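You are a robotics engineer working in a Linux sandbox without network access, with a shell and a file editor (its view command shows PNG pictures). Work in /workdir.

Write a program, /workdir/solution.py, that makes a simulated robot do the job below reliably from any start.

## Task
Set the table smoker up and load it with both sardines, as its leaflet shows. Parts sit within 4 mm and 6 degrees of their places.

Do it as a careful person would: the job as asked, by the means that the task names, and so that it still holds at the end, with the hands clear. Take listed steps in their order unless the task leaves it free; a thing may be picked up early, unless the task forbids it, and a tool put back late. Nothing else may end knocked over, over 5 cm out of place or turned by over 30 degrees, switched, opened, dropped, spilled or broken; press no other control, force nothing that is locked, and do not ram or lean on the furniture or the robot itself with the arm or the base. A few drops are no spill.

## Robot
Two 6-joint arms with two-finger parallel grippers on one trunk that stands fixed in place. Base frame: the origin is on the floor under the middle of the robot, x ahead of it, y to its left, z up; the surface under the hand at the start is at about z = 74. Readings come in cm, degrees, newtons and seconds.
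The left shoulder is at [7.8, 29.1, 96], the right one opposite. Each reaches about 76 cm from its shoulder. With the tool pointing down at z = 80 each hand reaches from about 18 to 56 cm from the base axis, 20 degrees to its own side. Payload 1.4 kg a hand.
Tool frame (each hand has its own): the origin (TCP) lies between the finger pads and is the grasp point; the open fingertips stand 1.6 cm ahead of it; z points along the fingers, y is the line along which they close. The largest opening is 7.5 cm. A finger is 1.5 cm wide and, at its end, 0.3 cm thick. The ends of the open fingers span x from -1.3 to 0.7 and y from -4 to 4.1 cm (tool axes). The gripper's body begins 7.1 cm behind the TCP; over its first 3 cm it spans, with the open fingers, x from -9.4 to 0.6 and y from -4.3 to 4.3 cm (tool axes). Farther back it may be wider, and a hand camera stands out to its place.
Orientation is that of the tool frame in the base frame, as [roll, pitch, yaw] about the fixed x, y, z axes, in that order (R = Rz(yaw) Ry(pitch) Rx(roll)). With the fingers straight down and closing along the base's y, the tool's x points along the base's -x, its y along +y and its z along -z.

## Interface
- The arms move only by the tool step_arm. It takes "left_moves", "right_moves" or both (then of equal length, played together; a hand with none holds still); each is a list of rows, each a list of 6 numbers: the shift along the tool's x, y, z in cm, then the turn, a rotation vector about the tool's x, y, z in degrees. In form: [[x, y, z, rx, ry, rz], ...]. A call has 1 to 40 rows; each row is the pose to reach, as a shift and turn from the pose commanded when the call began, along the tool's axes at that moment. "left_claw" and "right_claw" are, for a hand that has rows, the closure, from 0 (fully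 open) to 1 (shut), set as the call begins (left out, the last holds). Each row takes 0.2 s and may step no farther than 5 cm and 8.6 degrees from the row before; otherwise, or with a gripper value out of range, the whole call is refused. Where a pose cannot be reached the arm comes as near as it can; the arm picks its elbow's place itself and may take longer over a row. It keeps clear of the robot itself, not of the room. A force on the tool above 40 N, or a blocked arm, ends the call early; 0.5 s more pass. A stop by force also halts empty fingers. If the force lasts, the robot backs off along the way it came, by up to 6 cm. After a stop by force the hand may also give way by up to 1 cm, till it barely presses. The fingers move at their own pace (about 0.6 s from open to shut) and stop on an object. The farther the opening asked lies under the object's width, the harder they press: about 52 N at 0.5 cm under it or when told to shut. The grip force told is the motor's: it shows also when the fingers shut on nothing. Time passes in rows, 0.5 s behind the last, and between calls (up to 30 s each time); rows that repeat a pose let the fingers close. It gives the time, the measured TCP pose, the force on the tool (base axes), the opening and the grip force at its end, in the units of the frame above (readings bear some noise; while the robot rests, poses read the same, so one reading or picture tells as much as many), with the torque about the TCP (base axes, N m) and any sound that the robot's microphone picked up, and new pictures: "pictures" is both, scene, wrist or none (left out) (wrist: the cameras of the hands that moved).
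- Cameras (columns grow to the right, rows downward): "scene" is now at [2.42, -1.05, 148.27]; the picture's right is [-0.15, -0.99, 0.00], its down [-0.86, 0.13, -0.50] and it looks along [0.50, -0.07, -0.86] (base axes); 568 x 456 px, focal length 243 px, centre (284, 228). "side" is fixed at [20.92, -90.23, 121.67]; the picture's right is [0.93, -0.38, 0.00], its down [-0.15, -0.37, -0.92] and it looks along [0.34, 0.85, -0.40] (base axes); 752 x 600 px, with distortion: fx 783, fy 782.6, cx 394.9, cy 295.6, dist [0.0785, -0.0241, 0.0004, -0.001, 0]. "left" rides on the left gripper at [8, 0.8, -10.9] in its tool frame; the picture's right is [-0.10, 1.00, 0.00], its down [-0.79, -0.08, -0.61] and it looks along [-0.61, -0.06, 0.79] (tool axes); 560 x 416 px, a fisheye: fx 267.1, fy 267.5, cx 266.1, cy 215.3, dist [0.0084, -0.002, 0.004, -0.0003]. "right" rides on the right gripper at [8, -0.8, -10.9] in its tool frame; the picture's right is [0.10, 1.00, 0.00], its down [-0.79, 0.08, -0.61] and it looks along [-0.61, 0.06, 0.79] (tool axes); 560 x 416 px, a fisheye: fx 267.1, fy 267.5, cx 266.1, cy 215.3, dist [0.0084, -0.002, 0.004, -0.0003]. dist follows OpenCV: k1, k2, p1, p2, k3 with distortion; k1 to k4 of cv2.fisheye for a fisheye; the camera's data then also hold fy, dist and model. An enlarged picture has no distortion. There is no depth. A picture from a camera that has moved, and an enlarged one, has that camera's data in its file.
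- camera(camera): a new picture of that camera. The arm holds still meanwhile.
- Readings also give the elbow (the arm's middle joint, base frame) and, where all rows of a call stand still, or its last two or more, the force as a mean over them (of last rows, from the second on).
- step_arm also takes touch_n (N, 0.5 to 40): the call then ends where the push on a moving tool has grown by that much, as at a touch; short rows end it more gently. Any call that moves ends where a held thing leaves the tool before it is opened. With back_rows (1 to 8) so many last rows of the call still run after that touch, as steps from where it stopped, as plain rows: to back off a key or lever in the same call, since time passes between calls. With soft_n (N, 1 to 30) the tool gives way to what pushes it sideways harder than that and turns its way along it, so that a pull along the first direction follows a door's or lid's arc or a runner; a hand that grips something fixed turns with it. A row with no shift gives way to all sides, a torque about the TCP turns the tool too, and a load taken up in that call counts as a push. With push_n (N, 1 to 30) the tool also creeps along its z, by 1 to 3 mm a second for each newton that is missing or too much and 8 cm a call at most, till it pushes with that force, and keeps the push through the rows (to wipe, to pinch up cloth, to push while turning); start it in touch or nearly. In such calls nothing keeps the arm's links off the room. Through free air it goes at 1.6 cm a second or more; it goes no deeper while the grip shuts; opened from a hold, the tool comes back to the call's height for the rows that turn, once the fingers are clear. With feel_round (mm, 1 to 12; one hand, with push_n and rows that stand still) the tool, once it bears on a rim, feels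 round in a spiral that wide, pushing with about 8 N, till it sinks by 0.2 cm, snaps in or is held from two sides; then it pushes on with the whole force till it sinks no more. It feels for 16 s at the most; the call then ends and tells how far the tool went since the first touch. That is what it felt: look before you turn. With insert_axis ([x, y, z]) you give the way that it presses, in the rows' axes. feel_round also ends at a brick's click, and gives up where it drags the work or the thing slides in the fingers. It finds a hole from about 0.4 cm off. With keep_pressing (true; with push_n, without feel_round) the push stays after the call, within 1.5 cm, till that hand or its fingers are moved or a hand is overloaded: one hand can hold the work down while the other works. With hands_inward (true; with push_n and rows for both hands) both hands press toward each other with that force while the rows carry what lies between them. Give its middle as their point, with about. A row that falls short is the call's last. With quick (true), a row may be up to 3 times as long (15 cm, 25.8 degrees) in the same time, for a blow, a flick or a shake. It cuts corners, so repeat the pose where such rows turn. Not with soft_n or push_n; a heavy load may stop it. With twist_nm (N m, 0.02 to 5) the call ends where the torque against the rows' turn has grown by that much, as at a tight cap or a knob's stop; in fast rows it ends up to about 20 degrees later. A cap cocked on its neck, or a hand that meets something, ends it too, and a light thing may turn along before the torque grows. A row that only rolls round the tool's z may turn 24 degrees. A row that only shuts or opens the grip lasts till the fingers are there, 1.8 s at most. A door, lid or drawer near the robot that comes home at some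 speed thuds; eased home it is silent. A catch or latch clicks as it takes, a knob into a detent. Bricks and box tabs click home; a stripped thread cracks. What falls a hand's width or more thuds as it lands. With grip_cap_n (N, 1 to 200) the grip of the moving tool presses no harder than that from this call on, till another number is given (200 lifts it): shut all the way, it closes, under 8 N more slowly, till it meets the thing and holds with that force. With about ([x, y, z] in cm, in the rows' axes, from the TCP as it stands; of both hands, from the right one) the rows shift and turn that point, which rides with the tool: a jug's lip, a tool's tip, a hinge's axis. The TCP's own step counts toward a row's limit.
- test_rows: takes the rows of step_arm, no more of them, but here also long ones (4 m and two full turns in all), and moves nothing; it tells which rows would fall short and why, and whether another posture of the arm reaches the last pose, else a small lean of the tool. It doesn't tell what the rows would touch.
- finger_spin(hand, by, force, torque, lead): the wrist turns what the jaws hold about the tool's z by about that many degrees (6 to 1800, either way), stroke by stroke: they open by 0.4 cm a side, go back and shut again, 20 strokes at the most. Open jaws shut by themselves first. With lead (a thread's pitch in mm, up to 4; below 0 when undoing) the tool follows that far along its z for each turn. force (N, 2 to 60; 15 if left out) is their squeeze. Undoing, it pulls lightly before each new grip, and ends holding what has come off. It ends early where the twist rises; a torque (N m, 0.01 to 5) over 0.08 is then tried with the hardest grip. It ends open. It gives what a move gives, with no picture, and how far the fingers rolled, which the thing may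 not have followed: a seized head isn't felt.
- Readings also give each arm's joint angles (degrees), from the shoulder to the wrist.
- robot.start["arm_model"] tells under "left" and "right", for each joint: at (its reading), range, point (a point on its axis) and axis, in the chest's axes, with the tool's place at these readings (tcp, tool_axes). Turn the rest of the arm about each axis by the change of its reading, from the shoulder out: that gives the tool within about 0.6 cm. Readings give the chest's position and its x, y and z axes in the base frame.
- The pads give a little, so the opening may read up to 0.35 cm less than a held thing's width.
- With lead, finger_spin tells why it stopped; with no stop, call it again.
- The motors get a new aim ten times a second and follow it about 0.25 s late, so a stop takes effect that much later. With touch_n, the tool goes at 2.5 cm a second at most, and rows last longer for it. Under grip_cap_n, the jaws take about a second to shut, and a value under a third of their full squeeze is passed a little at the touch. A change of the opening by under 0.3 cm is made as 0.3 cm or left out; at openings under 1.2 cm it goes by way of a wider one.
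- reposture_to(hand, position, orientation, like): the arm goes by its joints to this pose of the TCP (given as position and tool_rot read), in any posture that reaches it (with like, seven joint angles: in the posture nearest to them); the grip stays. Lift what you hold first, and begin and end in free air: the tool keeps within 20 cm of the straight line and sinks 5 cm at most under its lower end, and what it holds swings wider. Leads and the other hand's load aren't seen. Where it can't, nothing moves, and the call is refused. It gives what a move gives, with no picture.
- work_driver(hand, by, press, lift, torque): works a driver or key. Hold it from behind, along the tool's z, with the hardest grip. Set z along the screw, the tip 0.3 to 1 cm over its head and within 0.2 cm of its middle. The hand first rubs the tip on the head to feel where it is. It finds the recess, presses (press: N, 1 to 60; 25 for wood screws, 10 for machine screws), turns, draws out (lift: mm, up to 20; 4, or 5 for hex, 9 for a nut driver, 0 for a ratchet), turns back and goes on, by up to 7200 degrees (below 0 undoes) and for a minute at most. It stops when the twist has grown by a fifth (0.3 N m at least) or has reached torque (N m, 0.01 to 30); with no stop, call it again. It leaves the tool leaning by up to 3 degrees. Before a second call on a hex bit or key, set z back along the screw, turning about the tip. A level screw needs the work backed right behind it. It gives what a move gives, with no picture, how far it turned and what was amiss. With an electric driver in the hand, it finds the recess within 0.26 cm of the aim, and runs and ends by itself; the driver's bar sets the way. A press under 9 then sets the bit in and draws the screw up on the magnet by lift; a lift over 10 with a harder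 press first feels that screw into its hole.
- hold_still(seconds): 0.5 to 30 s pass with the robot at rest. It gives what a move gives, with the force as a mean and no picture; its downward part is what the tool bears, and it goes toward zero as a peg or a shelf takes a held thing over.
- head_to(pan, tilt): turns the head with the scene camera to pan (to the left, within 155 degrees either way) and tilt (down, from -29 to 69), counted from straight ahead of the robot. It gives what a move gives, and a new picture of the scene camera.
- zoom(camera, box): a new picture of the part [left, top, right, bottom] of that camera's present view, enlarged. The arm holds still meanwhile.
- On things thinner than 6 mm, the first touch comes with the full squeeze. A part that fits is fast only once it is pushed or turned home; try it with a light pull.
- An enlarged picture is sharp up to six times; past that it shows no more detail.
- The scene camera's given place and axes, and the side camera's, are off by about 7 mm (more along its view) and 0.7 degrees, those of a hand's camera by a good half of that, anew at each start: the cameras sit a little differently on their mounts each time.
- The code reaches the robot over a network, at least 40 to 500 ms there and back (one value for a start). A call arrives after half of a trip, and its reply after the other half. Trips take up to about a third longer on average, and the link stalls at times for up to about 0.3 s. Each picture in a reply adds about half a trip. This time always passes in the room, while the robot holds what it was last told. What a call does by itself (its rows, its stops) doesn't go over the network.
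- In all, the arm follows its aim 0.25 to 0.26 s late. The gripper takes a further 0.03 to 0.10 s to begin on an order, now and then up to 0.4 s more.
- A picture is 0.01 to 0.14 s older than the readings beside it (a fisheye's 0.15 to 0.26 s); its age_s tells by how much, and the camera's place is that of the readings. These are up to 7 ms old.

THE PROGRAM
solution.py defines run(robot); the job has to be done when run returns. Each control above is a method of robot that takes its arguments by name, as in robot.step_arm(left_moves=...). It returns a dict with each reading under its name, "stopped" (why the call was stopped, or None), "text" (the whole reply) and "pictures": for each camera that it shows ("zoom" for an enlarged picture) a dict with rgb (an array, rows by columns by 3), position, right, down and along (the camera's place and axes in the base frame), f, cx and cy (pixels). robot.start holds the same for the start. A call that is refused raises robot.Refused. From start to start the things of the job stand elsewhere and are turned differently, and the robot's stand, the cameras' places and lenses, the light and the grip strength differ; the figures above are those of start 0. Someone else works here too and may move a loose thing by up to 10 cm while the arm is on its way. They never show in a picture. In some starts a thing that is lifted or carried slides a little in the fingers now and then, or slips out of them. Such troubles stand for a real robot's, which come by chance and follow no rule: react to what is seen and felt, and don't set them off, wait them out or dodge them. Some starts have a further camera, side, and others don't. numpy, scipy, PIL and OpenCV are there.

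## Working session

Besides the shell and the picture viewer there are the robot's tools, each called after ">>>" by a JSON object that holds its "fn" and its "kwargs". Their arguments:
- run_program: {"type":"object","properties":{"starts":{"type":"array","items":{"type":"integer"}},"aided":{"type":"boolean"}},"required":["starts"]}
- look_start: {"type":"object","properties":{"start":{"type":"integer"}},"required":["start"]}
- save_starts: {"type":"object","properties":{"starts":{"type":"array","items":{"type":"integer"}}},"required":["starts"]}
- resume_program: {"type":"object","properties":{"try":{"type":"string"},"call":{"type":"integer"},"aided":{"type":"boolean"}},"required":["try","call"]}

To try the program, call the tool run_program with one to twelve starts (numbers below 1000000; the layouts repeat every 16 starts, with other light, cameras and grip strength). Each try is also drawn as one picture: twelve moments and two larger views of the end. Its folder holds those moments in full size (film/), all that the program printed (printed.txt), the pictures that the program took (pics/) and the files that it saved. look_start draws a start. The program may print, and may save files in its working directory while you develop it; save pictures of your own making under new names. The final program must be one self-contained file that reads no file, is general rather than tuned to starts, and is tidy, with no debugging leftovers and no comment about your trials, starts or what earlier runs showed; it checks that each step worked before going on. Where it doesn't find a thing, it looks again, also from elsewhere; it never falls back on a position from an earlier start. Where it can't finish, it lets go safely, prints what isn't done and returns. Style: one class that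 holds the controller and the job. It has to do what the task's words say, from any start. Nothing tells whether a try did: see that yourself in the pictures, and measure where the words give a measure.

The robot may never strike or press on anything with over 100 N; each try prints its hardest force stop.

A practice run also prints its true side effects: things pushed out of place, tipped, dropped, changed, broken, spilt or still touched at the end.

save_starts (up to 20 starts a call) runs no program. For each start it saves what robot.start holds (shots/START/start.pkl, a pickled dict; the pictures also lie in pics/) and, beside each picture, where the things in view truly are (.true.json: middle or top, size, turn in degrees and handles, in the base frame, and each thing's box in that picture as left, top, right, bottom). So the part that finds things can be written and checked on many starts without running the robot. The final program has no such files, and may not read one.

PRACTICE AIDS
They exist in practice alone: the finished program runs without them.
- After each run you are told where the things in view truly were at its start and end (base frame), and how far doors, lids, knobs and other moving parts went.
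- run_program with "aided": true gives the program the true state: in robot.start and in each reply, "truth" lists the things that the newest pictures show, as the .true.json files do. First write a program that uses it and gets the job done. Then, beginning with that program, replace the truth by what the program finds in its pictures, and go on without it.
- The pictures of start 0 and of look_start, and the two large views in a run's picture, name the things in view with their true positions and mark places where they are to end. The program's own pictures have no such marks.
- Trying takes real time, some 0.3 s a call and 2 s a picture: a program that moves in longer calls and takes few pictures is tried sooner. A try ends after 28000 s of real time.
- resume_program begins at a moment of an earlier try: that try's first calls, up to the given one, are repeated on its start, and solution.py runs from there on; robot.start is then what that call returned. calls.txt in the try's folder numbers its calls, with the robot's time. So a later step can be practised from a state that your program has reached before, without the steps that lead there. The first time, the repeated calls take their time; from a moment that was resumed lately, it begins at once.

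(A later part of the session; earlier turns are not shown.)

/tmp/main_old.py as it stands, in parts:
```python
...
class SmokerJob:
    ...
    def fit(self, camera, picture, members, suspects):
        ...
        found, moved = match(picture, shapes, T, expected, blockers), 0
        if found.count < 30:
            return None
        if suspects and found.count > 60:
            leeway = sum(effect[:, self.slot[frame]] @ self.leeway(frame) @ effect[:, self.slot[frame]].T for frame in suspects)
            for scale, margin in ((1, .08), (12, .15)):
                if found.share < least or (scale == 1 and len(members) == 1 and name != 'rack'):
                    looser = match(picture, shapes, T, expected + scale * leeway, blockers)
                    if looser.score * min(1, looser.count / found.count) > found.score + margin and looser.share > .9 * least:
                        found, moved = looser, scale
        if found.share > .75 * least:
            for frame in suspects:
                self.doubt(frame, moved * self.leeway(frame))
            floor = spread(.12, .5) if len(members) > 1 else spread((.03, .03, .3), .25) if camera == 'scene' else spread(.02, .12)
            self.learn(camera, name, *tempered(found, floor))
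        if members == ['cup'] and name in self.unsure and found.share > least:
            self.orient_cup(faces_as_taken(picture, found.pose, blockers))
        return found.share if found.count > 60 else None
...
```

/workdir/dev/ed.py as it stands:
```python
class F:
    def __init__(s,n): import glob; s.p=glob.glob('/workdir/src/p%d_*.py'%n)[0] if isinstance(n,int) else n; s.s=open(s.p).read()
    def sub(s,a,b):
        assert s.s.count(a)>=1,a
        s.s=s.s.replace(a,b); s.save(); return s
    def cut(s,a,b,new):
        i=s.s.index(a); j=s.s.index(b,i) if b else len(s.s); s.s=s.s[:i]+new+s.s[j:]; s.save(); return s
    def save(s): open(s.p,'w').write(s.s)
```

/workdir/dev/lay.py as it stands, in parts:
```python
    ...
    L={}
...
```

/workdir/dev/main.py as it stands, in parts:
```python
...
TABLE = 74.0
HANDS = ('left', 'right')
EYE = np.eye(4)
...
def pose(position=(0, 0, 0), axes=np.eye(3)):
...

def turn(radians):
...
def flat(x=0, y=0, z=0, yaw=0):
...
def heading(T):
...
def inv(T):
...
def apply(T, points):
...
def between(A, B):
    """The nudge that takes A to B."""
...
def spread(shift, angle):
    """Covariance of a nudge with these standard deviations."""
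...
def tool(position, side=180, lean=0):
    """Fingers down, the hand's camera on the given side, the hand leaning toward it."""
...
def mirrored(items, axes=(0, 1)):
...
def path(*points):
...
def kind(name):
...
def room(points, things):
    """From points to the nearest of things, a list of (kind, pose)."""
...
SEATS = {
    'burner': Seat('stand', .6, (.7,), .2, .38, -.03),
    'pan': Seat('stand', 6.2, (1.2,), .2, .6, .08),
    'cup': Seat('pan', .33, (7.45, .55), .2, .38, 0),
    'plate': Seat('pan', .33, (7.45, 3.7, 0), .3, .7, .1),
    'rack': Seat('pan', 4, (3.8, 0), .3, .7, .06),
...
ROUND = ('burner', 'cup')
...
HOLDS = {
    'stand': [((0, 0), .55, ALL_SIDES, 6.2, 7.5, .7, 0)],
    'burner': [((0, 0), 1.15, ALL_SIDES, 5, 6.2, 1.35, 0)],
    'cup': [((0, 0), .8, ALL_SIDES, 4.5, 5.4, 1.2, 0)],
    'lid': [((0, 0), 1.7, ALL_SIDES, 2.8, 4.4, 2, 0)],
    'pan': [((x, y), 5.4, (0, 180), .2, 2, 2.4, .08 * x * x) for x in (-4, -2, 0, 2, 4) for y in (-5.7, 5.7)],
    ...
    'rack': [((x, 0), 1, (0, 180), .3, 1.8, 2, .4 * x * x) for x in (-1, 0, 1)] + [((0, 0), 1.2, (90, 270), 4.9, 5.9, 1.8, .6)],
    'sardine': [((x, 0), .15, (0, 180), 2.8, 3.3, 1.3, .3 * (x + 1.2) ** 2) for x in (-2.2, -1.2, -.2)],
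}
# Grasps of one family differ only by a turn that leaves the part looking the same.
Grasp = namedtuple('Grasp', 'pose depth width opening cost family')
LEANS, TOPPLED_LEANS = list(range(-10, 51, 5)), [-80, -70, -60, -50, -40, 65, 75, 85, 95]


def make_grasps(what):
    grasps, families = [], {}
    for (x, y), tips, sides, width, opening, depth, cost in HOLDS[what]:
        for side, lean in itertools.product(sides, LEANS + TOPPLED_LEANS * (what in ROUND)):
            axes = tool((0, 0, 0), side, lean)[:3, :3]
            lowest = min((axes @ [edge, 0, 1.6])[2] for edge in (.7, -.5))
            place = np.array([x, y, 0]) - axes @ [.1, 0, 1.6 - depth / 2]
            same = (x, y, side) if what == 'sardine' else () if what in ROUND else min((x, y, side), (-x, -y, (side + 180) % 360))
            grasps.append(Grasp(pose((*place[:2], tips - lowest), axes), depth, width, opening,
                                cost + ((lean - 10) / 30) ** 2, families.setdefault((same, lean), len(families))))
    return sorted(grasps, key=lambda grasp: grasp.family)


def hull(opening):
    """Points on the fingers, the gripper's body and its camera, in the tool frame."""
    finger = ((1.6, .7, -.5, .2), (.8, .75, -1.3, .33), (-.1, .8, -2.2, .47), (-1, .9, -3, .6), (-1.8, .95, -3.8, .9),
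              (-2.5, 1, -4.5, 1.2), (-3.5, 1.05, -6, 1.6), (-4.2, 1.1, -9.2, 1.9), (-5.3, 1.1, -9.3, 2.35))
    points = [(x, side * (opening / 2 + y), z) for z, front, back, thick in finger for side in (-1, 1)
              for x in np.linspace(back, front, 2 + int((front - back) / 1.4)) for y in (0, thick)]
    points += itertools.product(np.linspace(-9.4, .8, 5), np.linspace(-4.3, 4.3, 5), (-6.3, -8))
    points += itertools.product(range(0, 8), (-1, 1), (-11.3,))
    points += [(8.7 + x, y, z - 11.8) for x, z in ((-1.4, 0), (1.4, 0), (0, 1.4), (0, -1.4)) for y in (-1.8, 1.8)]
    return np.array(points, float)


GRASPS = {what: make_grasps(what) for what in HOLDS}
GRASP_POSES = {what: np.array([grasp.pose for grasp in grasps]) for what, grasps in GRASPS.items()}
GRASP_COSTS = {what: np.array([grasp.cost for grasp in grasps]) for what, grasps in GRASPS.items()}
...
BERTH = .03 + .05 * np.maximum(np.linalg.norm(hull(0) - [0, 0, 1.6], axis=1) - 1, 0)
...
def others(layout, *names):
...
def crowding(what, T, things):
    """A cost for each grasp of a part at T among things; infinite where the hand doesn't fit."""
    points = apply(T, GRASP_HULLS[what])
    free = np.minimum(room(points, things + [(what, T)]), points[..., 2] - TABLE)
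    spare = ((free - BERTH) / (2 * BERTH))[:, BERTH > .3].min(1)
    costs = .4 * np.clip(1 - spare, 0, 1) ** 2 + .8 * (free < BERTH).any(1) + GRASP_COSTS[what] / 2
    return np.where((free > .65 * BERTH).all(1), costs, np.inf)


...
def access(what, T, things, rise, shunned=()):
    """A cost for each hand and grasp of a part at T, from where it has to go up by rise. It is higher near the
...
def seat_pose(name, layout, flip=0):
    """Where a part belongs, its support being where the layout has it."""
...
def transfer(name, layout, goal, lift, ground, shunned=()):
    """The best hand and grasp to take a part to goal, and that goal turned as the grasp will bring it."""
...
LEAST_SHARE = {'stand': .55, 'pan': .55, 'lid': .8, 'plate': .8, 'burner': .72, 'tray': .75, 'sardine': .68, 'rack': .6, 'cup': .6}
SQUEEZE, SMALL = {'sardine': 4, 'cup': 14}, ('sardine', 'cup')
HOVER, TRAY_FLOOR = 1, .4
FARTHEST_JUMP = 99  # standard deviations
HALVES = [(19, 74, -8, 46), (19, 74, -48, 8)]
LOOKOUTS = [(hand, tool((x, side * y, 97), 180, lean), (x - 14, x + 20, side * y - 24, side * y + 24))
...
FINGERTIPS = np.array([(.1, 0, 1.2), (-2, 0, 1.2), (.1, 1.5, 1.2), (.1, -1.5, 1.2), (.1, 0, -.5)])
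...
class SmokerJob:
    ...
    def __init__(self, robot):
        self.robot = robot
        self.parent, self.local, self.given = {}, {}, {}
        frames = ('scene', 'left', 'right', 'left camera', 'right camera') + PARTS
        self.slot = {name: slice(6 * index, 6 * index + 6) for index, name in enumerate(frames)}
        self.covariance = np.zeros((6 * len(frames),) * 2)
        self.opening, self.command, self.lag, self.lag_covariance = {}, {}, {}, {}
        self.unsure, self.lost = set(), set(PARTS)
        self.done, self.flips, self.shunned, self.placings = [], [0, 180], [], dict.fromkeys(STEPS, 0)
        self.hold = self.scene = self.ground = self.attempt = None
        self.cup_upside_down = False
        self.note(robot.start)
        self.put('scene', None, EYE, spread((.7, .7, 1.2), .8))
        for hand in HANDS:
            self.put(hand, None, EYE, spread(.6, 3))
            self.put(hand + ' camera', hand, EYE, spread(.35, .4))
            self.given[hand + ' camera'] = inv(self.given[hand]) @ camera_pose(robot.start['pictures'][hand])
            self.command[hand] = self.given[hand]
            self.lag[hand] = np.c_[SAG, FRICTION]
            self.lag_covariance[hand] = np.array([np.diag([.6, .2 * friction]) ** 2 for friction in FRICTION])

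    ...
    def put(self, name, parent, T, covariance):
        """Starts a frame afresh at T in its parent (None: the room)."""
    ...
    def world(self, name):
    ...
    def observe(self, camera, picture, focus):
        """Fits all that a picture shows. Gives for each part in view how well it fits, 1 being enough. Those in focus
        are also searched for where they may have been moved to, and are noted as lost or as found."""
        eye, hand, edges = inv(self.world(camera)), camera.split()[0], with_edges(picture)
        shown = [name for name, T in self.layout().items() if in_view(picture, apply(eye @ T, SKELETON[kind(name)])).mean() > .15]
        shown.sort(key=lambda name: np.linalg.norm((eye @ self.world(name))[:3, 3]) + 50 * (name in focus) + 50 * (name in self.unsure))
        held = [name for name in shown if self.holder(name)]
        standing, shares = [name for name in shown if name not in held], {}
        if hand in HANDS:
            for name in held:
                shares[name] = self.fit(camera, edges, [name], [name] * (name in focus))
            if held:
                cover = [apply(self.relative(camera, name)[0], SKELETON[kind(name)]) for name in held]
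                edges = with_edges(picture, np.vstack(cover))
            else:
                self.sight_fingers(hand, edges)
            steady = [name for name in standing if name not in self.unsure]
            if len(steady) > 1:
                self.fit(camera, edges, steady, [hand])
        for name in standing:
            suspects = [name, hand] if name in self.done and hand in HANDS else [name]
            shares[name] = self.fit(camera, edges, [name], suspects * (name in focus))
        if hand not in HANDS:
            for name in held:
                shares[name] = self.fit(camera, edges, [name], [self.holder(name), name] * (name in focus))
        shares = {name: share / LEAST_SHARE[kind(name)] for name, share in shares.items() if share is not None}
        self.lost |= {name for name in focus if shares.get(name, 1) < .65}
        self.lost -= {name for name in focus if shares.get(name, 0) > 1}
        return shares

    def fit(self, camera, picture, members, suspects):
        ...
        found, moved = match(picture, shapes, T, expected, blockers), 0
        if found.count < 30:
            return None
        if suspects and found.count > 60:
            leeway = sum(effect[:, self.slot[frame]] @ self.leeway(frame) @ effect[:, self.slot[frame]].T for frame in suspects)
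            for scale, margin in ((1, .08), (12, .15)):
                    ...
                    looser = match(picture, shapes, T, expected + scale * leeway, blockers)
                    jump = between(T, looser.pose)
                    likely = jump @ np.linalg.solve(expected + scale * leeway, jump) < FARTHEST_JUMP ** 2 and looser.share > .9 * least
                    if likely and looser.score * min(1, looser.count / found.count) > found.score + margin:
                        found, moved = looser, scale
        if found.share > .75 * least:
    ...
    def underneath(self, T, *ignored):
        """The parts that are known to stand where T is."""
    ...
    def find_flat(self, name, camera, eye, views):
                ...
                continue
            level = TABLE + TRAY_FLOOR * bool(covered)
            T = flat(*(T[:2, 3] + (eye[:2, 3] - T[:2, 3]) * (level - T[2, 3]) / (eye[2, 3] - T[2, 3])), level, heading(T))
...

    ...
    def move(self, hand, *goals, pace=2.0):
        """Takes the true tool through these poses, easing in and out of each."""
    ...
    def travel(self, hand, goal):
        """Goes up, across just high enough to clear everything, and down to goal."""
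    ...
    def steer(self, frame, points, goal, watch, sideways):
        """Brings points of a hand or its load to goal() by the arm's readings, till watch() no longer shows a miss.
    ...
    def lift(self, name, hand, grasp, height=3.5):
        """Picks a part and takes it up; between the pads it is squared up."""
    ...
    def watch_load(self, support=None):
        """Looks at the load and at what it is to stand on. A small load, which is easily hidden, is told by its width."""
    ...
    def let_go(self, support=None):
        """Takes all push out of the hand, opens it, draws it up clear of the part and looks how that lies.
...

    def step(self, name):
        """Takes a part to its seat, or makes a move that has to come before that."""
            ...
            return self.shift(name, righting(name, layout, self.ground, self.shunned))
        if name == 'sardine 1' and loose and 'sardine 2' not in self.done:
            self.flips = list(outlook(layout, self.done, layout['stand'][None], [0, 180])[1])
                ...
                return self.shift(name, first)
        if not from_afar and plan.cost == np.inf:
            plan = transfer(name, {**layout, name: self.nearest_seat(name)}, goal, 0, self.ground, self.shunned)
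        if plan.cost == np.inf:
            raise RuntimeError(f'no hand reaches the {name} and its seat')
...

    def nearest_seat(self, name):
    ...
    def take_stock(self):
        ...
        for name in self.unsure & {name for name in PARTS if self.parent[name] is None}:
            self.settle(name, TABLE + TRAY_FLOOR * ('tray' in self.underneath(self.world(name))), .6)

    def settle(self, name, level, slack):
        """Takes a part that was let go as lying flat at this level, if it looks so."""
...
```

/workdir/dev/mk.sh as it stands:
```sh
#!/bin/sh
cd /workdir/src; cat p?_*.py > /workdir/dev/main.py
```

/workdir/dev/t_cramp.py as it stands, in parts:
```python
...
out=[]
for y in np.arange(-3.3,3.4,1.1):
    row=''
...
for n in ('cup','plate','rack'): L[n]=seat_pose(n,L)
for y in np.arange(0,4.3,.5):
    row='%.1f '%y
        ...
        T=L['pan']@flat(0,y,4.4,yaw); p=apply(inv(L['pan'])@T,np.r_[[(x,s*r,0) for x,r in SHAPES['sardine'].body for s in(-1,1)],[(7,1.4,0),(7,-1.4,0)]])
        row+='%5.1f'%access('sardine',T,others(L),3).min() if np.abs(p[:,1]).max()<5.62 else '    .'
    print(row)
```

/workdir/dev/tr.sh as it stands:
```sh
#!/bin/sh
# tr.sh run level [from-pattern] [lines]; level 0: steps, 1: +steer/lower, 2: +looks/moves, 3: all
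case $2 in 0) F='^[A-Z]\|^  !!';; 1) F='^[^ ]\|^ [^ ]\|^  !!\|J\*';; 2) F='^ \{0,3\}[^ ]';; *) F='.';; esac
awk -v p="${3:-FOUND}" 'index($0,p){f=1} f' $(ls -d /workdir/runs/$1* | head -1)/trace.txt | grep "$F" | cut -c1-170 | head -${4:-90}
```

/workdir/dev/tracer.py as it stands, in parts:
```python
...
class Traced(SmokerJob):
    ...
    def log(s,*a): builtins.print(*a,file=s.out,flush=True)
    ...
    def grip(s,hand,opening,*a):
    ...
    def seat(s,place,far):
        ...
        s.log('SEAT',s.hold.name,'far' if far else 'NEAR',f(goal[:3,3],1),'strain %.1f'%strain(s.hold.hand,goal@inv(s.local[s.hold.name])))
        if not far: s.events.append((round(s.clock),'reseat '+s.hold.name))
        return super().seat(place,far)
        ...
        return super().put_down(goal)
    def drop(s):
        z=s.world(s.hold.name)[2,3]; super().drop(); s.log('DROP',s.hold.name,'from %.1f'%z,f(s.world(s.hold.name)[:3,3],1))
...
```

```bash
cd /workdir/dev; cat > _e.py <<'EOF'
from ed import F
f = F(4)
f.sub("""for x in (-2.2, -1.2, -.2)],
}
""", """for x in (-2.2, -1.2, -.2)],
    'sardine askew': [((x, 0), .15, (0, 180), width, width + .5, 1.3, cost) for x, width, cost in ((-4.6, 2.3, .8), (-1.2, 2.8, 0), (3.7, 1.8, .8))],
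}
""")
f.cut("def make_grasps(", "def hull(", '''def make_grasps(what):
    grasps, families = [], {}
    leans, twists = LEANS + TOPPLED_LEANS * (what in ROUND), TWISTS if what == 'sardine askew' else [(0, 0)]
    for (x, y), tips, sides, width, opening, depth, cost in HOLDS[what]:
        for side, lean, (skew, roll) in itertools.product(sides, leans, twists):
            axes, wide = turn([np.radians(roll), 0, 0]) @ tool((0, 0, 0), side + skew, lean)[:3, :3], opening + .04 * abs(skew)
            lowest = min((axes @ [edge, end * wide / 2, 1.6])[2] for edge in (.7, -.5) for end in (-1, 1))
            place = np.array([x, y, 0]) - axes @ [.1, 0, 1.6 - depth / 2]
            same = (x, y, side) if kind(what) == 'sardine' else () if what in ROUND else min((x, y, side), (-x, -y, (side + 180) % 360))
            grasps.append(Grasp(pose((*place[:2], tips - lowest), axes), depth, width, wide,
                                cost + ((lean - 10) ** 2 + skew ** 2 + 3 * roll ** 2) / 900, families.setdefault((same, lean), len(families))))
    return sorted(grasps, key=lambda grasp: grasp.family)


''')
f.sub("""65, 75, 85, 95]
""", """65, 75, 85, 95]
TWISTS = list(itertools.product(range(-24, 25, 8), (-12, 0, 12)))  # about the upright and about a fish's length
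""")
f.sub("room(points, things + [(what, T)])", "room(points, things + [(kind(what), T)])")
f = F(5)
f.sub("""                    jump = between(T, looser.pose)
                    likely = jump @ np.linalg.solve(expected + scale * leeway, jump) < FARTHEST_JUMP ** 2 and looser.share > .9 * least
                    if likely and looser.score * min(1, looser.count / found.count) > found.score + margin:
""", """                    if looser.score * min(1, looser.count / found.count) > found.score + margin and looser.share > .9 * least:
""")
f.sub("HOVER, TRAY_FLOOR = 1, .4\nFARTHEST_JUMP = 99  # standard deviations\n", """HOVER, FISH_BED = 1, .4  # how high the stand is slid, and a fish lies above the foot of the tray or the rack
HAND_ERROR, LARGEST_HAND_ERROR = spread(.6, 3), 4
""")
f.sub("self.put(hand, None, EYE, spread(.6, 3))", "self.put(hand, None, EYE, HAND_ERROR)")
f.sub("TABLE + TRAY_FLOOR * bool(covered)", "TABLE + FISH_BED * bool(covered)")
f.sub("""        shares = {name: share / LEAST_SHARE""", """        for misled in (arm for arm in HANDS if np.linalg.norm(self.local[arm][:3, 3]) > LARGEST_HAND_ERROR):
            self.put(misled, None, EYE, HAND_ERROR)
        shares = {name: share / LEAST_SHARE""")
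f.sub("""            self.settle(name, TABLE + TRAY_FLOOR * ('tray' in self.underneath(self.world(name))), .6)
""", """            beds = self.underneath(self.world(name), name) & {'tray', 'rack'}
            self.settle(name, max([TABLE] + [self.world(bed)[2, 3] + FISH_BED for bed in beds]), .6)
""")
f.sub("""        if not from_afar and plan.cost == np.inf:
            plan = transfer(name, {**layout, name: self.nearest_seat(name)}, goal, 0, self.ground, self.shunned)
""", "")
f.sub("""        if name == 'sardine 1' and loose""", """        if what == 'sardine' and 'rack' in self.underneath(layout[name]) and self.drag(name):
            return
        if name == 'sardine 1' and loose""")
f.sub("""    def step(self, name):""", '''    def drag(self, name):
        """Drags a fish that lies too cramped on the rack for the usual grasps into the nearest lane. Tells whether it did."""
        layout = self.layout()
        usual, costs = (access(way, layout[name], others(layout, name), 1, self.shunned) for way in ('sardine', 'sardine askew'))
        if not usual.min() > costs.min() + 1.2:
            return False
        h, index = np.unravel_index(costs.argmin(), costs.shape)
        self.lift(name, HANDS[h], GRASPS['sardine askew'][index], .3)
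        T = self.world(name)
        lanes = [seat_pose(fish, layout, flip) for fish in ('sardine 1', 'sardine 2') for flip in (0, 180)]
        lane = min(lanes, key=lambda lane: np.abs(lane - T).sum())
        goal = lane @ inv(flat(*T[:2, 3], lane[2, 3], heading(T))) @ self.world(HANDS[h])
        self.move(HANDS[h], goal, pace=.4)
        self.steer(HANDS[h], FINGERTIPS, lambda: goal, self.watch_load, .15)
        self.let_go('pan')
        return True

    def step(self, name):''')
EOF
python _e.py; sh mk.sh; sed -i "s/row+='%5.1f'%access('sardine',T,others(L),3).min() if/row+='%5.1f'%access('sardine askew',T,others(L),1).min() if/; s/^for y in np.arange(-3.3,3.4,1.1)/for y in []/; s/np.arange(0,4.3,.5)/list(np.arange(0,4.3,.5))+[4.25]/" t_cramp.py; time OMP_NUM_THREADS=1 python t_cramp.py; time python -c "import main"; python - <<'EOF'
import main,sys,types,numpy as np
m=types.ModuleType('m'); exec(open('/tmp/main_old.py').read(),m.__dict__)
print([np.abs(main.GRASP_POSES[k]-m.GRASP_POSES[k]).max()+np.abs(main.GRASP_COSTS[k]-m.GRASP_COSTS[k]).max() for k in m.GRASPS])
EOF
```

```text
0.0   0.1  0.1  0.1  0.1  0.1  0.1  0.1  0.1  0.1  0.1  0.1  0.1  0.1
0.5   0.1  0.1  0.1  0.1  0.1  0.1  0.1  0.1  0.1  0.1  0.1  0.1  0.1
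1.0   0.4  0.2  0.2  0.1  0.1  0.1  0.1  0.1  0.1  0.1  0.1  0.1    .
1.5   0.4  0.4  0.4  0.4  0.4  0.4  0.2  0.1  0.1  0.1  0.2    .    .
2.0   0.4  0.4  0.5  0.5  0.6  0.5  0.4  0.4  0.4  0.2    .    .    .
2.5     .    .  0.7  0.4  0.4  0.2  0.4  0.4  0.4    .    .    .    .
3.0     .    .    .  0.3  0.3  0.3  0.3  0.3  0.3    .    .    .    .
3.5     .    .    .    .  0.4  0.3  0.3  0.3    .    .    .    .    .
4.0     .    .    .    .    .  0.6  0.6    .    .    .    .    .    .
4.2     .    .    .    .    .    .    .    .    .    .    .    .    .
[np.float64(2.220446049250313e-16), np.float64(8.881784197001252e-16), np.float64(8.881784197001252e-16), np.float64(2.220446049250313e-16), np.float64(4.440892098500626e-16), np.float64(2.220446049250313e-16), np.float64(4.440892098500626e-16), np.float64(2.220446049250313e-16)]
real	0m46.927s
user	0m43.637s
sys	0m3.260s

real	0m1.605s
user	0m1.680s
sys	0m0.093s
```

```bash
cd /workdir/dev; cat > _e.py <<'EOF'
from ed import F
f = F(4)
f.sub("""    return np.where((free > .65 * BERTH).all(1), costs, np.inf)
""", """    if kind(what) == 'sardine':  # the rack's fin must not come between the fingers
        spans = np.array([np.linspace(*apply(T @ grasp.pose, mirrored([(.1, grasp.opening / 2, .6)], (1,))), 15) for grasp in GRASPS[what]])
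        costs[room(spans, things).min(1) == 0] = np.inf
    return np.where((free > .65 * BERTH).all(1), costs, np.inf)
""")
EOF
python _e.py; sh mk.sh; sed -i "s/np.arange(0,4.3,.5))+\[4.25\]/np.arange(1.5,4.3,.5))/" t_cramp.py; time OMP_NUM_THREADS=1 python t_cramp.py; cd ..; awk '$2>660 && $2<700' runs/028_start67/calls.txt | cut -c1-120 | tr '\n' ';'
```

```text
1.5   0.4  0.4  0.4  0.4  0.4  0.5  0.5  0.5  0.4  0.4  0.5    .    .
2.0   0.4  0.4  0.5  0.5  0.6  0.5  0.4  0.4  0.4  0.4    .    .    .
2.5     .    .  0.7  0.4  0.4  0.2  0.4  0.4  0.4    .    .    .    .
3.0     .    .    .  0.3  0.3  0.3  0.3  0.3  0.3    .    .    .    .
3.5     .    .    .    .  0.4  0.3  0.3  0.3    .    .    .    .    .
4.0     .    .    .    .    .  0.6  0.6    .    .    .    .    .    .
389 668.1 s step_arm;390 669.1 s step_arm;391 670.9 s step_arm;392 674.2 s step_arm;393 674.3 s camera;394 680.8 s step_arm;395 681.6 s reposture_to;396 681.7 s zoom;397 682.5 s zoom;398 683.0 s zoom;399 683.8 s zoom;400 684.0 s zoom;401 686.2 s zoom;402 686.7 s zoom;403 687.5 s zoom;404 688.4 s zoom;405 690.3 s zoom;406 693.8 s zoom;407 694.6 s zoom;408 695.3 s zoom;409 696.1 s zoom;410 699.9 s zoom;
real	0m31.926s
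user	0m29.974s
sys	0m1.944s
```

```bash
cd /workdir/dev; cat > _e.py <<'EOF'
from ed import F
f = F('/workdir/dev/tracer.py')
f.sub("""        if not far: s.events""", """        if not hasattr(s,'drops'): s.drops=eval(open('/workdir/dev/drops').read()) if os.path.exists('/workdir/dev/drops') else {}
        if s.drops.get(s.hold.name):
            name,hand=s.hold[:2]; G=goal@flat(*s.drops[name].pop(0))@inv(s.local[name])
            s.travel(hand,flat(z=2)@G); s.watch_load(SEATS[kind(name)].support); s.move(hand,G); s.watch_load(SEATS[kind(name)].support); s.move(hand,G)
            s.grip(hand,s.opening[hand]+1.2); s.drop(); raise RuntimeError('test drop')
        if not far: s.events""")
f.sub("""    def drop(s):""", """    def drag(s,name):
        a=inv(s.world('pan'))@s.world(name); r=super().drag(name)
        if r:
            b=inv(s.world('pan'))@s.world(name); s.log('DRAGGED',f(a[:3,3],1),'%.0f'%heading(a),'->',f(b[:3,3],1),'%.0f'%heading(b)); s.events.append((round(s.clock),'drag'))
        return r
    def drop(s):""")
EOF
python _e.py; echo "{'sardine 1':[(0.5,-1.1,3.6,3)],'sardine 2':[(-.5,-1.35,3.8,0),(1,1.5,3.6,-12)]}" > drops; cp ../runs/028_start67/obs/156.pkl inject.pkl
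```

```text
(no output)
```

>>> {"fn": "resume_program", "kwargs": {"try": "028_start67", "call": 395, "aided": true}}

```text
start 67: the program ran to its end; ended at 1296 s after 328 calls; force stops 0; side effects: none; picture: runs/029_start67/film.png
truly, at the start (base frame, cm): smoker stand middle [47.2, 4.9, 77.7], turned -94.0 degrees; spirit burner middle [48.2, -11.0, 75.8], turned 172.0 degrees; smoke pan middle [52.1, 30.2, 77.9], turned 82.0 degrees; wood chip cup middle [57.3, -15.6, 75.0], turned 163.0 degrees; drip plate middle [40.2, -23.9, 75.7], turned 94.0 degrees; wire rack middle [26.2, -21.5, 75.5], turned -98.0 degrees; sardine middle [28.1, -1.2, 75.2], turned -100.0 degrees; sardine middle [33.6, -2.2, 75.2], turned -100.0 degrees; smoker lid middle [34.4, 29.5, 75.9], turned 73.0 degrees; sardine tray middle [30.9, -1.7, 74.4], turned -100.0 degrees; wall clamp middle [32.4, -43.3, 76.5], turned 0.0 degrees
truly, at the end (base frame, cm): smoker stand middle [45.3, -4.2, 77.7], turned -94.0 degrees; spirit burner middle [45.4, -4.3, 76.4], turned -117.0 degrees; smoke pan middle [45.4, -4.2, 84.1], turned 85.0 degrees; wood chip cup middle [45.3, -4.3, 81.6], turned 96.0 degrees; drip plate middle [45.2, -4.3, 82.3], turned 86.0 degrees; wire rack middle [45.5, -4.2, 85.7], turned -95.0 degrees; sardine middle [41.4, -2.5, 85.4], turned 86.0 degrees; sardine middle [33.6, -2.2, 75.2], turned -100.0 degrees; smoker lid middle [34.4, 29.5, 75.9], turned 73.0 degrees; wall clamp middle [32.4, -43.3, 76.5], turned 0.0 degrees; end wall middle [37.2, -44.0, 78.5], turned -90.0 degrees; long wall middle [42.0, -48.5, 78.5], turned -90.0 degrees; wall clamp middle [32.4, -53.7, 76.5], turned 0.0 degrees; end wall middle [37.2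, -53.0, 78.5], turned -90.0 degrees; draining rack middle [39.6, -48.5, 75.0], turned -90.0 degrees; long wall middle [46.8, -48.5, 78.5], turned -90.0 degrees
done 5 looks 138 real 717 [(722, 'not found: sardine 1'), (772, 'not found: sardine 1'), (817, 'sardine 1 is not where it was'), (878, 'drag'), (927, 'drag'), (974, 'drag'), (1023, 'drag'), (1070, 'drag'), (1119, 'drag'), (1164, 'put sardine 1'), (1259, 'test drop'), (1272, 'no hand reaches sardine 1 and its seat'), (1272, 'no hand reaches sardine 1 and its seat'), (1272, 'no hand reaches sardine 1 and its seat'), (1272, 'no hand reaches sardine 1 and its seat'), (1272, 'no hand reaches sardine 1 and its seat'), (1272, 'no hand reaches sardine 1 and its seat'), (1272, 'Not done: sardine 1, sardine 2, lid')]
```

```bash
cd /workdir; ls; ls dev; ls runs | tail -20; wc -l src/*.py
```

```text
dev
mont.py
pics
runs
shots
solution.py
src
src_bak3
src_bak4
src_bak5
src_bak6
src_bak7
src_bak8
src_bak9
start0
truth.py
v
__pycache__
_e.py
_t.py
an1.py
an2.py
an3.py
an4.py
an5.py
an6.py
an7.py
arm.py
armdims.py
armv.py
bias.py
calib0.py
cams0.pkl
det1.py
dims.py
drops
ed.py
edges.py
fing.py
fing2.py
fish.py
fish2.py
fish3.py
fish4.py
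fish5.py
fish6.py
fish7.py
fish8.py
fish9.py
fishcases.pkl
fishlib.py
fishobs.pkl
fishobs.py
fishset.py
fishtrue.pkl
fishtrue2.pkl
fit.py
gate.py
geo.py
inject.pkl
jumps.py
lay.py
loc0.pkl
loc0.py
main.py
mk.sh
ov.py
plot.py
probe.py
reach.py
rect.py
rel.py
replay.py
rfish.py
rk.py
rk2.py
rl.py
rp.py
servo.py
shp.py
st1.py
st2.py
st3.py
stall.py
stand.py
stand2.py
stops.py
t_askew.py
t_cramp.py
t_cup.py
t_hand.py
t_hmax.py
t_jump.py
t_part.py
t_rack.py
t_speck.py
t_top.py
t_top2.py
t_top3.py
top.py
top2.py
tr.sh
tracer.py
variants.py
wrapper.py
025_start50
025_start51
025_start52
025_start73
025_start74
026_start47
027_start47
028_start53
028_start54
028_start55
028_start56
028_start60
028_start61
028_start62
028_start63
028_start64
028_start67
028_start89
028_start90
029_start67
  152 src/p1_geometry.py
  198 src/p2_shapes.py
  220 src/p3_vision.py
  338 src/p4_plan.py
  872 src/p5_job.py
 1780 total
```

```bash
cd /workdir; sh dev/tr.sh 029_start67 2 | cut -c1-260 | head -120
```

```text
FOUND  missing {'sardine 1'}
TROUBLE not found: sardine 1
  move r 19 dq [-32.2 -34.1 45.1 7.5 5.5 -31.6] qerr [0.4 -0.9 -0.1 0.3 -0.1 0.5] err [-.05 .17 .38] F [4 -0 2]
   #11 s   
   #12 s   
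   #13 s sar1*28 [.00 -.00 -.00][-0.0 0.0 0.0] 
   #14 s  [.00 .00 .00][0.0 0.0 -0.0] 
   #15 s sar1*36 [-.00 -.00 -.00][0.0 -0.0 -0.0] 
   #16 s sar1*37 [-.00 -.00 .00][0.0 0.0 0.0] 
   #17 s  [-.00 -.00 -.00][0.0 0.0 0.0] 
   #18 s sar1*52 [.36 .10 .15][-4.5 -1.2 1.7] 
   #19 s sar1*22 [-.00 .00 -.00][0.0 0.0 0.0] 
  move l 15 dq [-32.6 24.5 -29.4 7.4 1.2 -32.8] qerr [-0.0 0.0 -0.0 0.0 0.2 0.0] err [-.00 .04 -.01] F [-7 2 -2]
   #20 l   
   #21 l sar1*53 [-.01 -.01 .04][0.0 0.2 0.2] 
  move l 11 dq [-0.1 12.3 -21.4 -9.7 5.6 0.4] qerr [-0.0 0.2 -0.5 0.3 -0.1 -0.0] err [.04 -.09 .06] F [-7 2 -2]
   #22 l   
  move l 19 dq [31.5 -36.1 51.5 2.0 -3.7 30.9] qerr [0.1 -1.0 0.8 -0.0 -0.1 0.1] err [-.37 -.05 .07] F [5 -0 1]
  move r 15 dq [32.7 24.0 -28.3 5.8 0.1 31.4] qerr [0.0 -0.2 0.6 -0.0 0.2 0.1] err [-.27 .02 -.09] F [-6 -3 -2]
   #23 r sar1 19  
  move r 11 dq [0.5 10.6 -16.5 -13.5 -6.1 -0.2] qerr [0.2 0.5 -1.2 0.3 -0.3 -0.0] err [.29 .12 .21] F [-8 -3 -3]
   #24 r sar1 11  
FOUND  missing {'sardine 1'}
TROUBLE not found: sardine 1
  move r 19 dq [-32.5 -34.4 46.0 7.2 5.4 -31.7] qerr [-0.1 -0.8 0.3 0.4 -0.2 0.1] err [-.30 .01 .21] F [4 1 2]
   #25 s   
   #26 s sar1 24  
   #27 s sar1*18 [-.00 -.00 -.00][0.0 0.0 -0.0] 
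   #28 s  [.00 .00 .00][0.0 0.0 -0.0] 
   #29 s  [-.00 .00 .00][0.0 -0.0 -0.0] 
   #30 s sar1*78 [-.14 -.07 -.71][5.5 -1.7 -2.3] 
FOUND sar[42 -4]-108 missing 
PICK sardine 1 left lean 10 [-4.7 0.0 1.8] side 70 t=780
  move l 26 dq [-56.1 32.9 -35.7 -16.6 -10.2 49.4] qerr [0.0 -0.1 0.1 0.2 0.1 0.1] err [-.04 .09 .05] F [-6 4 -3]
  grip left 2.8 -> 2.78 0.1
   #31 l sar1*73 [-1.04 -1.11 .19][6.0 2.4 -0.5] 
  move l 10 dq [-2.0 1.4 10.9 -12.3 6.7 -4.1] qerr [0.1 0.0 -0.3 0.1 0.0 -0.1] err [.10 -.02 .13] F [1 -0 3]
   #32 l sar1*75 [.08 -.10 .08][0.3 0.6 0.8] 
   #33 l sar1*72 [-.04 .04 .03][-0.1 0.1 0.3] 
 steer left 1 [.09 .00] side 0.12 z[-.11 -.03]
 lower left 0.1 5 [-.21 .14] side 0.28 z[.51 .56] F [2 -1 12]
   #34 l sar1*31 [.11 .01 -.06][-0.2 0.2 -0.0] 
TROUBLE the sardine 1 is not where it was
  move l 30 dq [58.9 -32.4 21.4 33.9 2.1 -46.0] qerr [-0.1 0.6 -0.0 1.5 0.2 -0.0] err [-.57 -.16 -.06] F [-4 -2 -2]
   #35 s sar1 33  
   #36 s   
   #37 s sar1*26 [.00 -.00 -.00][-0.0 -0.0 0.0] 
   #38 s  [.00 .00 .00][0.0 0.0 -0.0] 
   #39 s sar1*52 [.97 .20 .14][3.5 -3.1 2.1] 
   #40 s sar1*91 [-.08 -.05 .34][-11.5 -1.3 1.4] 
FOUND sar[43 -5]-105 missing 
PICK sardine 1 right lean 10 [3.8 0.0 1.8] side -106 t=826
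  move r 21 dq [49.3 34.1 -37.1 -4.4 5.8 -25.9] qerr [0.1 0.3 -0.6 0.8 -0.2 -0.1] err [-.07 -.07 .05] F [-6 -6 -3]
  grip right 2.3 -> 2.3 0.1
   #41 r sar1*77 [.28 .34 .16][-0.1 1.6 0.0] 
  move r 8 dq [-0.0 2.0 7.2 -8.7 1.1 -0.9] qerr [0.0 -0.5 0.5 -1.0 0.0 0.1] err [.17 .13 .14] F [-1 1 2]
   #42 r sar1*67 [-.04 -.04 -.01][-0.2 0.1 -0.1] 
   #43 r sar1*76 [-.09 -.08 -.06][0.1 -0.1 0.0] 
 steer right 1 [.06 -.05] side 0.08 z[-.17 -.15]
 lower right 0.1 3 [-.01 -.01] side 0.05 z[-.11 -.04] F [0 0 2]
   #44 r sar1*90 [-.05 -.02 .04][-0.1 0.1 0.2] 
  grip right 0.0 -> 1.66 2.9
  move r 6 dq [-0.0 -0.2 -0.4 0.6 0.0 -0.0] qerr [-0.1 0.2 -0.2 0.4 0.0 -0.1] err [-.02 -.08 -.01] F [-2 -1 -3]
   #45 r sar1*87 [-.07 .06 -.03][-1.0 -0.4 -0.9] 
  move r 17 dq [0.9 1.3 -2.2 1.9 0.3 -8.5] qerr [-0.0 0.1 0.4 -0.2 0.0 0.1] err [-.10 -.11 -.23] F [-2 -2 1]
   #46 r sar1*76 [-.03 .03 -.02][-0.6 -0.1 0.5] 
   #47 r sar1*81 [-.01 .04 -.02][-0.4 0.1 0.4] 
 steer right 2 [.00 .06] side 0.07 z[-.11 -.10]
 relax right
  grip right 2.3 -> 2.3 0.0
  move r 12 dq [-0.0 -1.4 -10.2 11.6 0.0 -0.0] qerr [-0.0 -0.0 0.3 -0.2 -0.1 -0.0] err [.00 -.05 -.11] F [0 0 -3]
   #48 r sar1*84 [.02 -.18 .03][0.4 1.0 -0.1] 
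DRAGGED [-0.6 2.5 4.5] 169 -> [0.0 2.9 4.6] -179
  move r 24 dq [-49.8 -37.2 40.8 1.1 -6.9 36.2] qerr [0.3 -0.5 -0.0 -0.1 -0.1 0.0] err [.05 .06 .20] F [-0 1 -3]
   #49 s   
   #50 s   
   #51 s pan*87 sta*83 sar1J*90 [.02 .01 .15][-8.2 -0.2 0.1] err[-.02 -.03 -.04]-0.1
PICK sardine 1 right lean 10 [-1.1 -0.2 2.2] side -93 t=886
  move r 24 dq [53.8 42.9 -53.5 2.1 7.5 -32.5] qerr [0.1 -0.2 0.6 -0.5 -0.1 0.1] err [-.06 .06 -.11] F [-3 -4 -0]
  grip right 3.3 -> 3.29 0.0
   #52 r sar1*74 [.22 .22 -.15][-0.4 0.2 -0.4] 
  move r 6 dq [0.0 -1.7 10.0 -8.8 0.3 -0.4] qerr [0.0 0.1 -0.5 0.7 -0.1 -0.2] err [-.03 -.06 .15] F [8 6 2]
   #53 r sar1*83 [-.08 .08 -.00][-0.3 -0.1 -0.1] 
   #54 r sar1*86 [-.04 -.03 -.06][0.0 -0.0 -0.1] 
 steer right 2 [.05 -.02] side 0.05 z[-.23 -.19]
 lower right 0.1 4 [.06 .09] side 0.13 z[-.25 -.12] F [1 -0 2]
   #55 r sar1*84 [.07 -.03 .01][0.3 -0.2 0.0] 
  grip right 0.0 -> 2.46 8.0
  move r 6 dq [-0.0 -0.1 -0.5 0.6 0.0 -0.0] qerr [-0.0 -0.2 -0.2 0.4 0.0 -0.0] err [-.03 -.05 .24] F [-2 -1 -4]
   #56 r sar1J*83 [-.11 -.43 .73][-2.0 -3.3 -0.3] 
```

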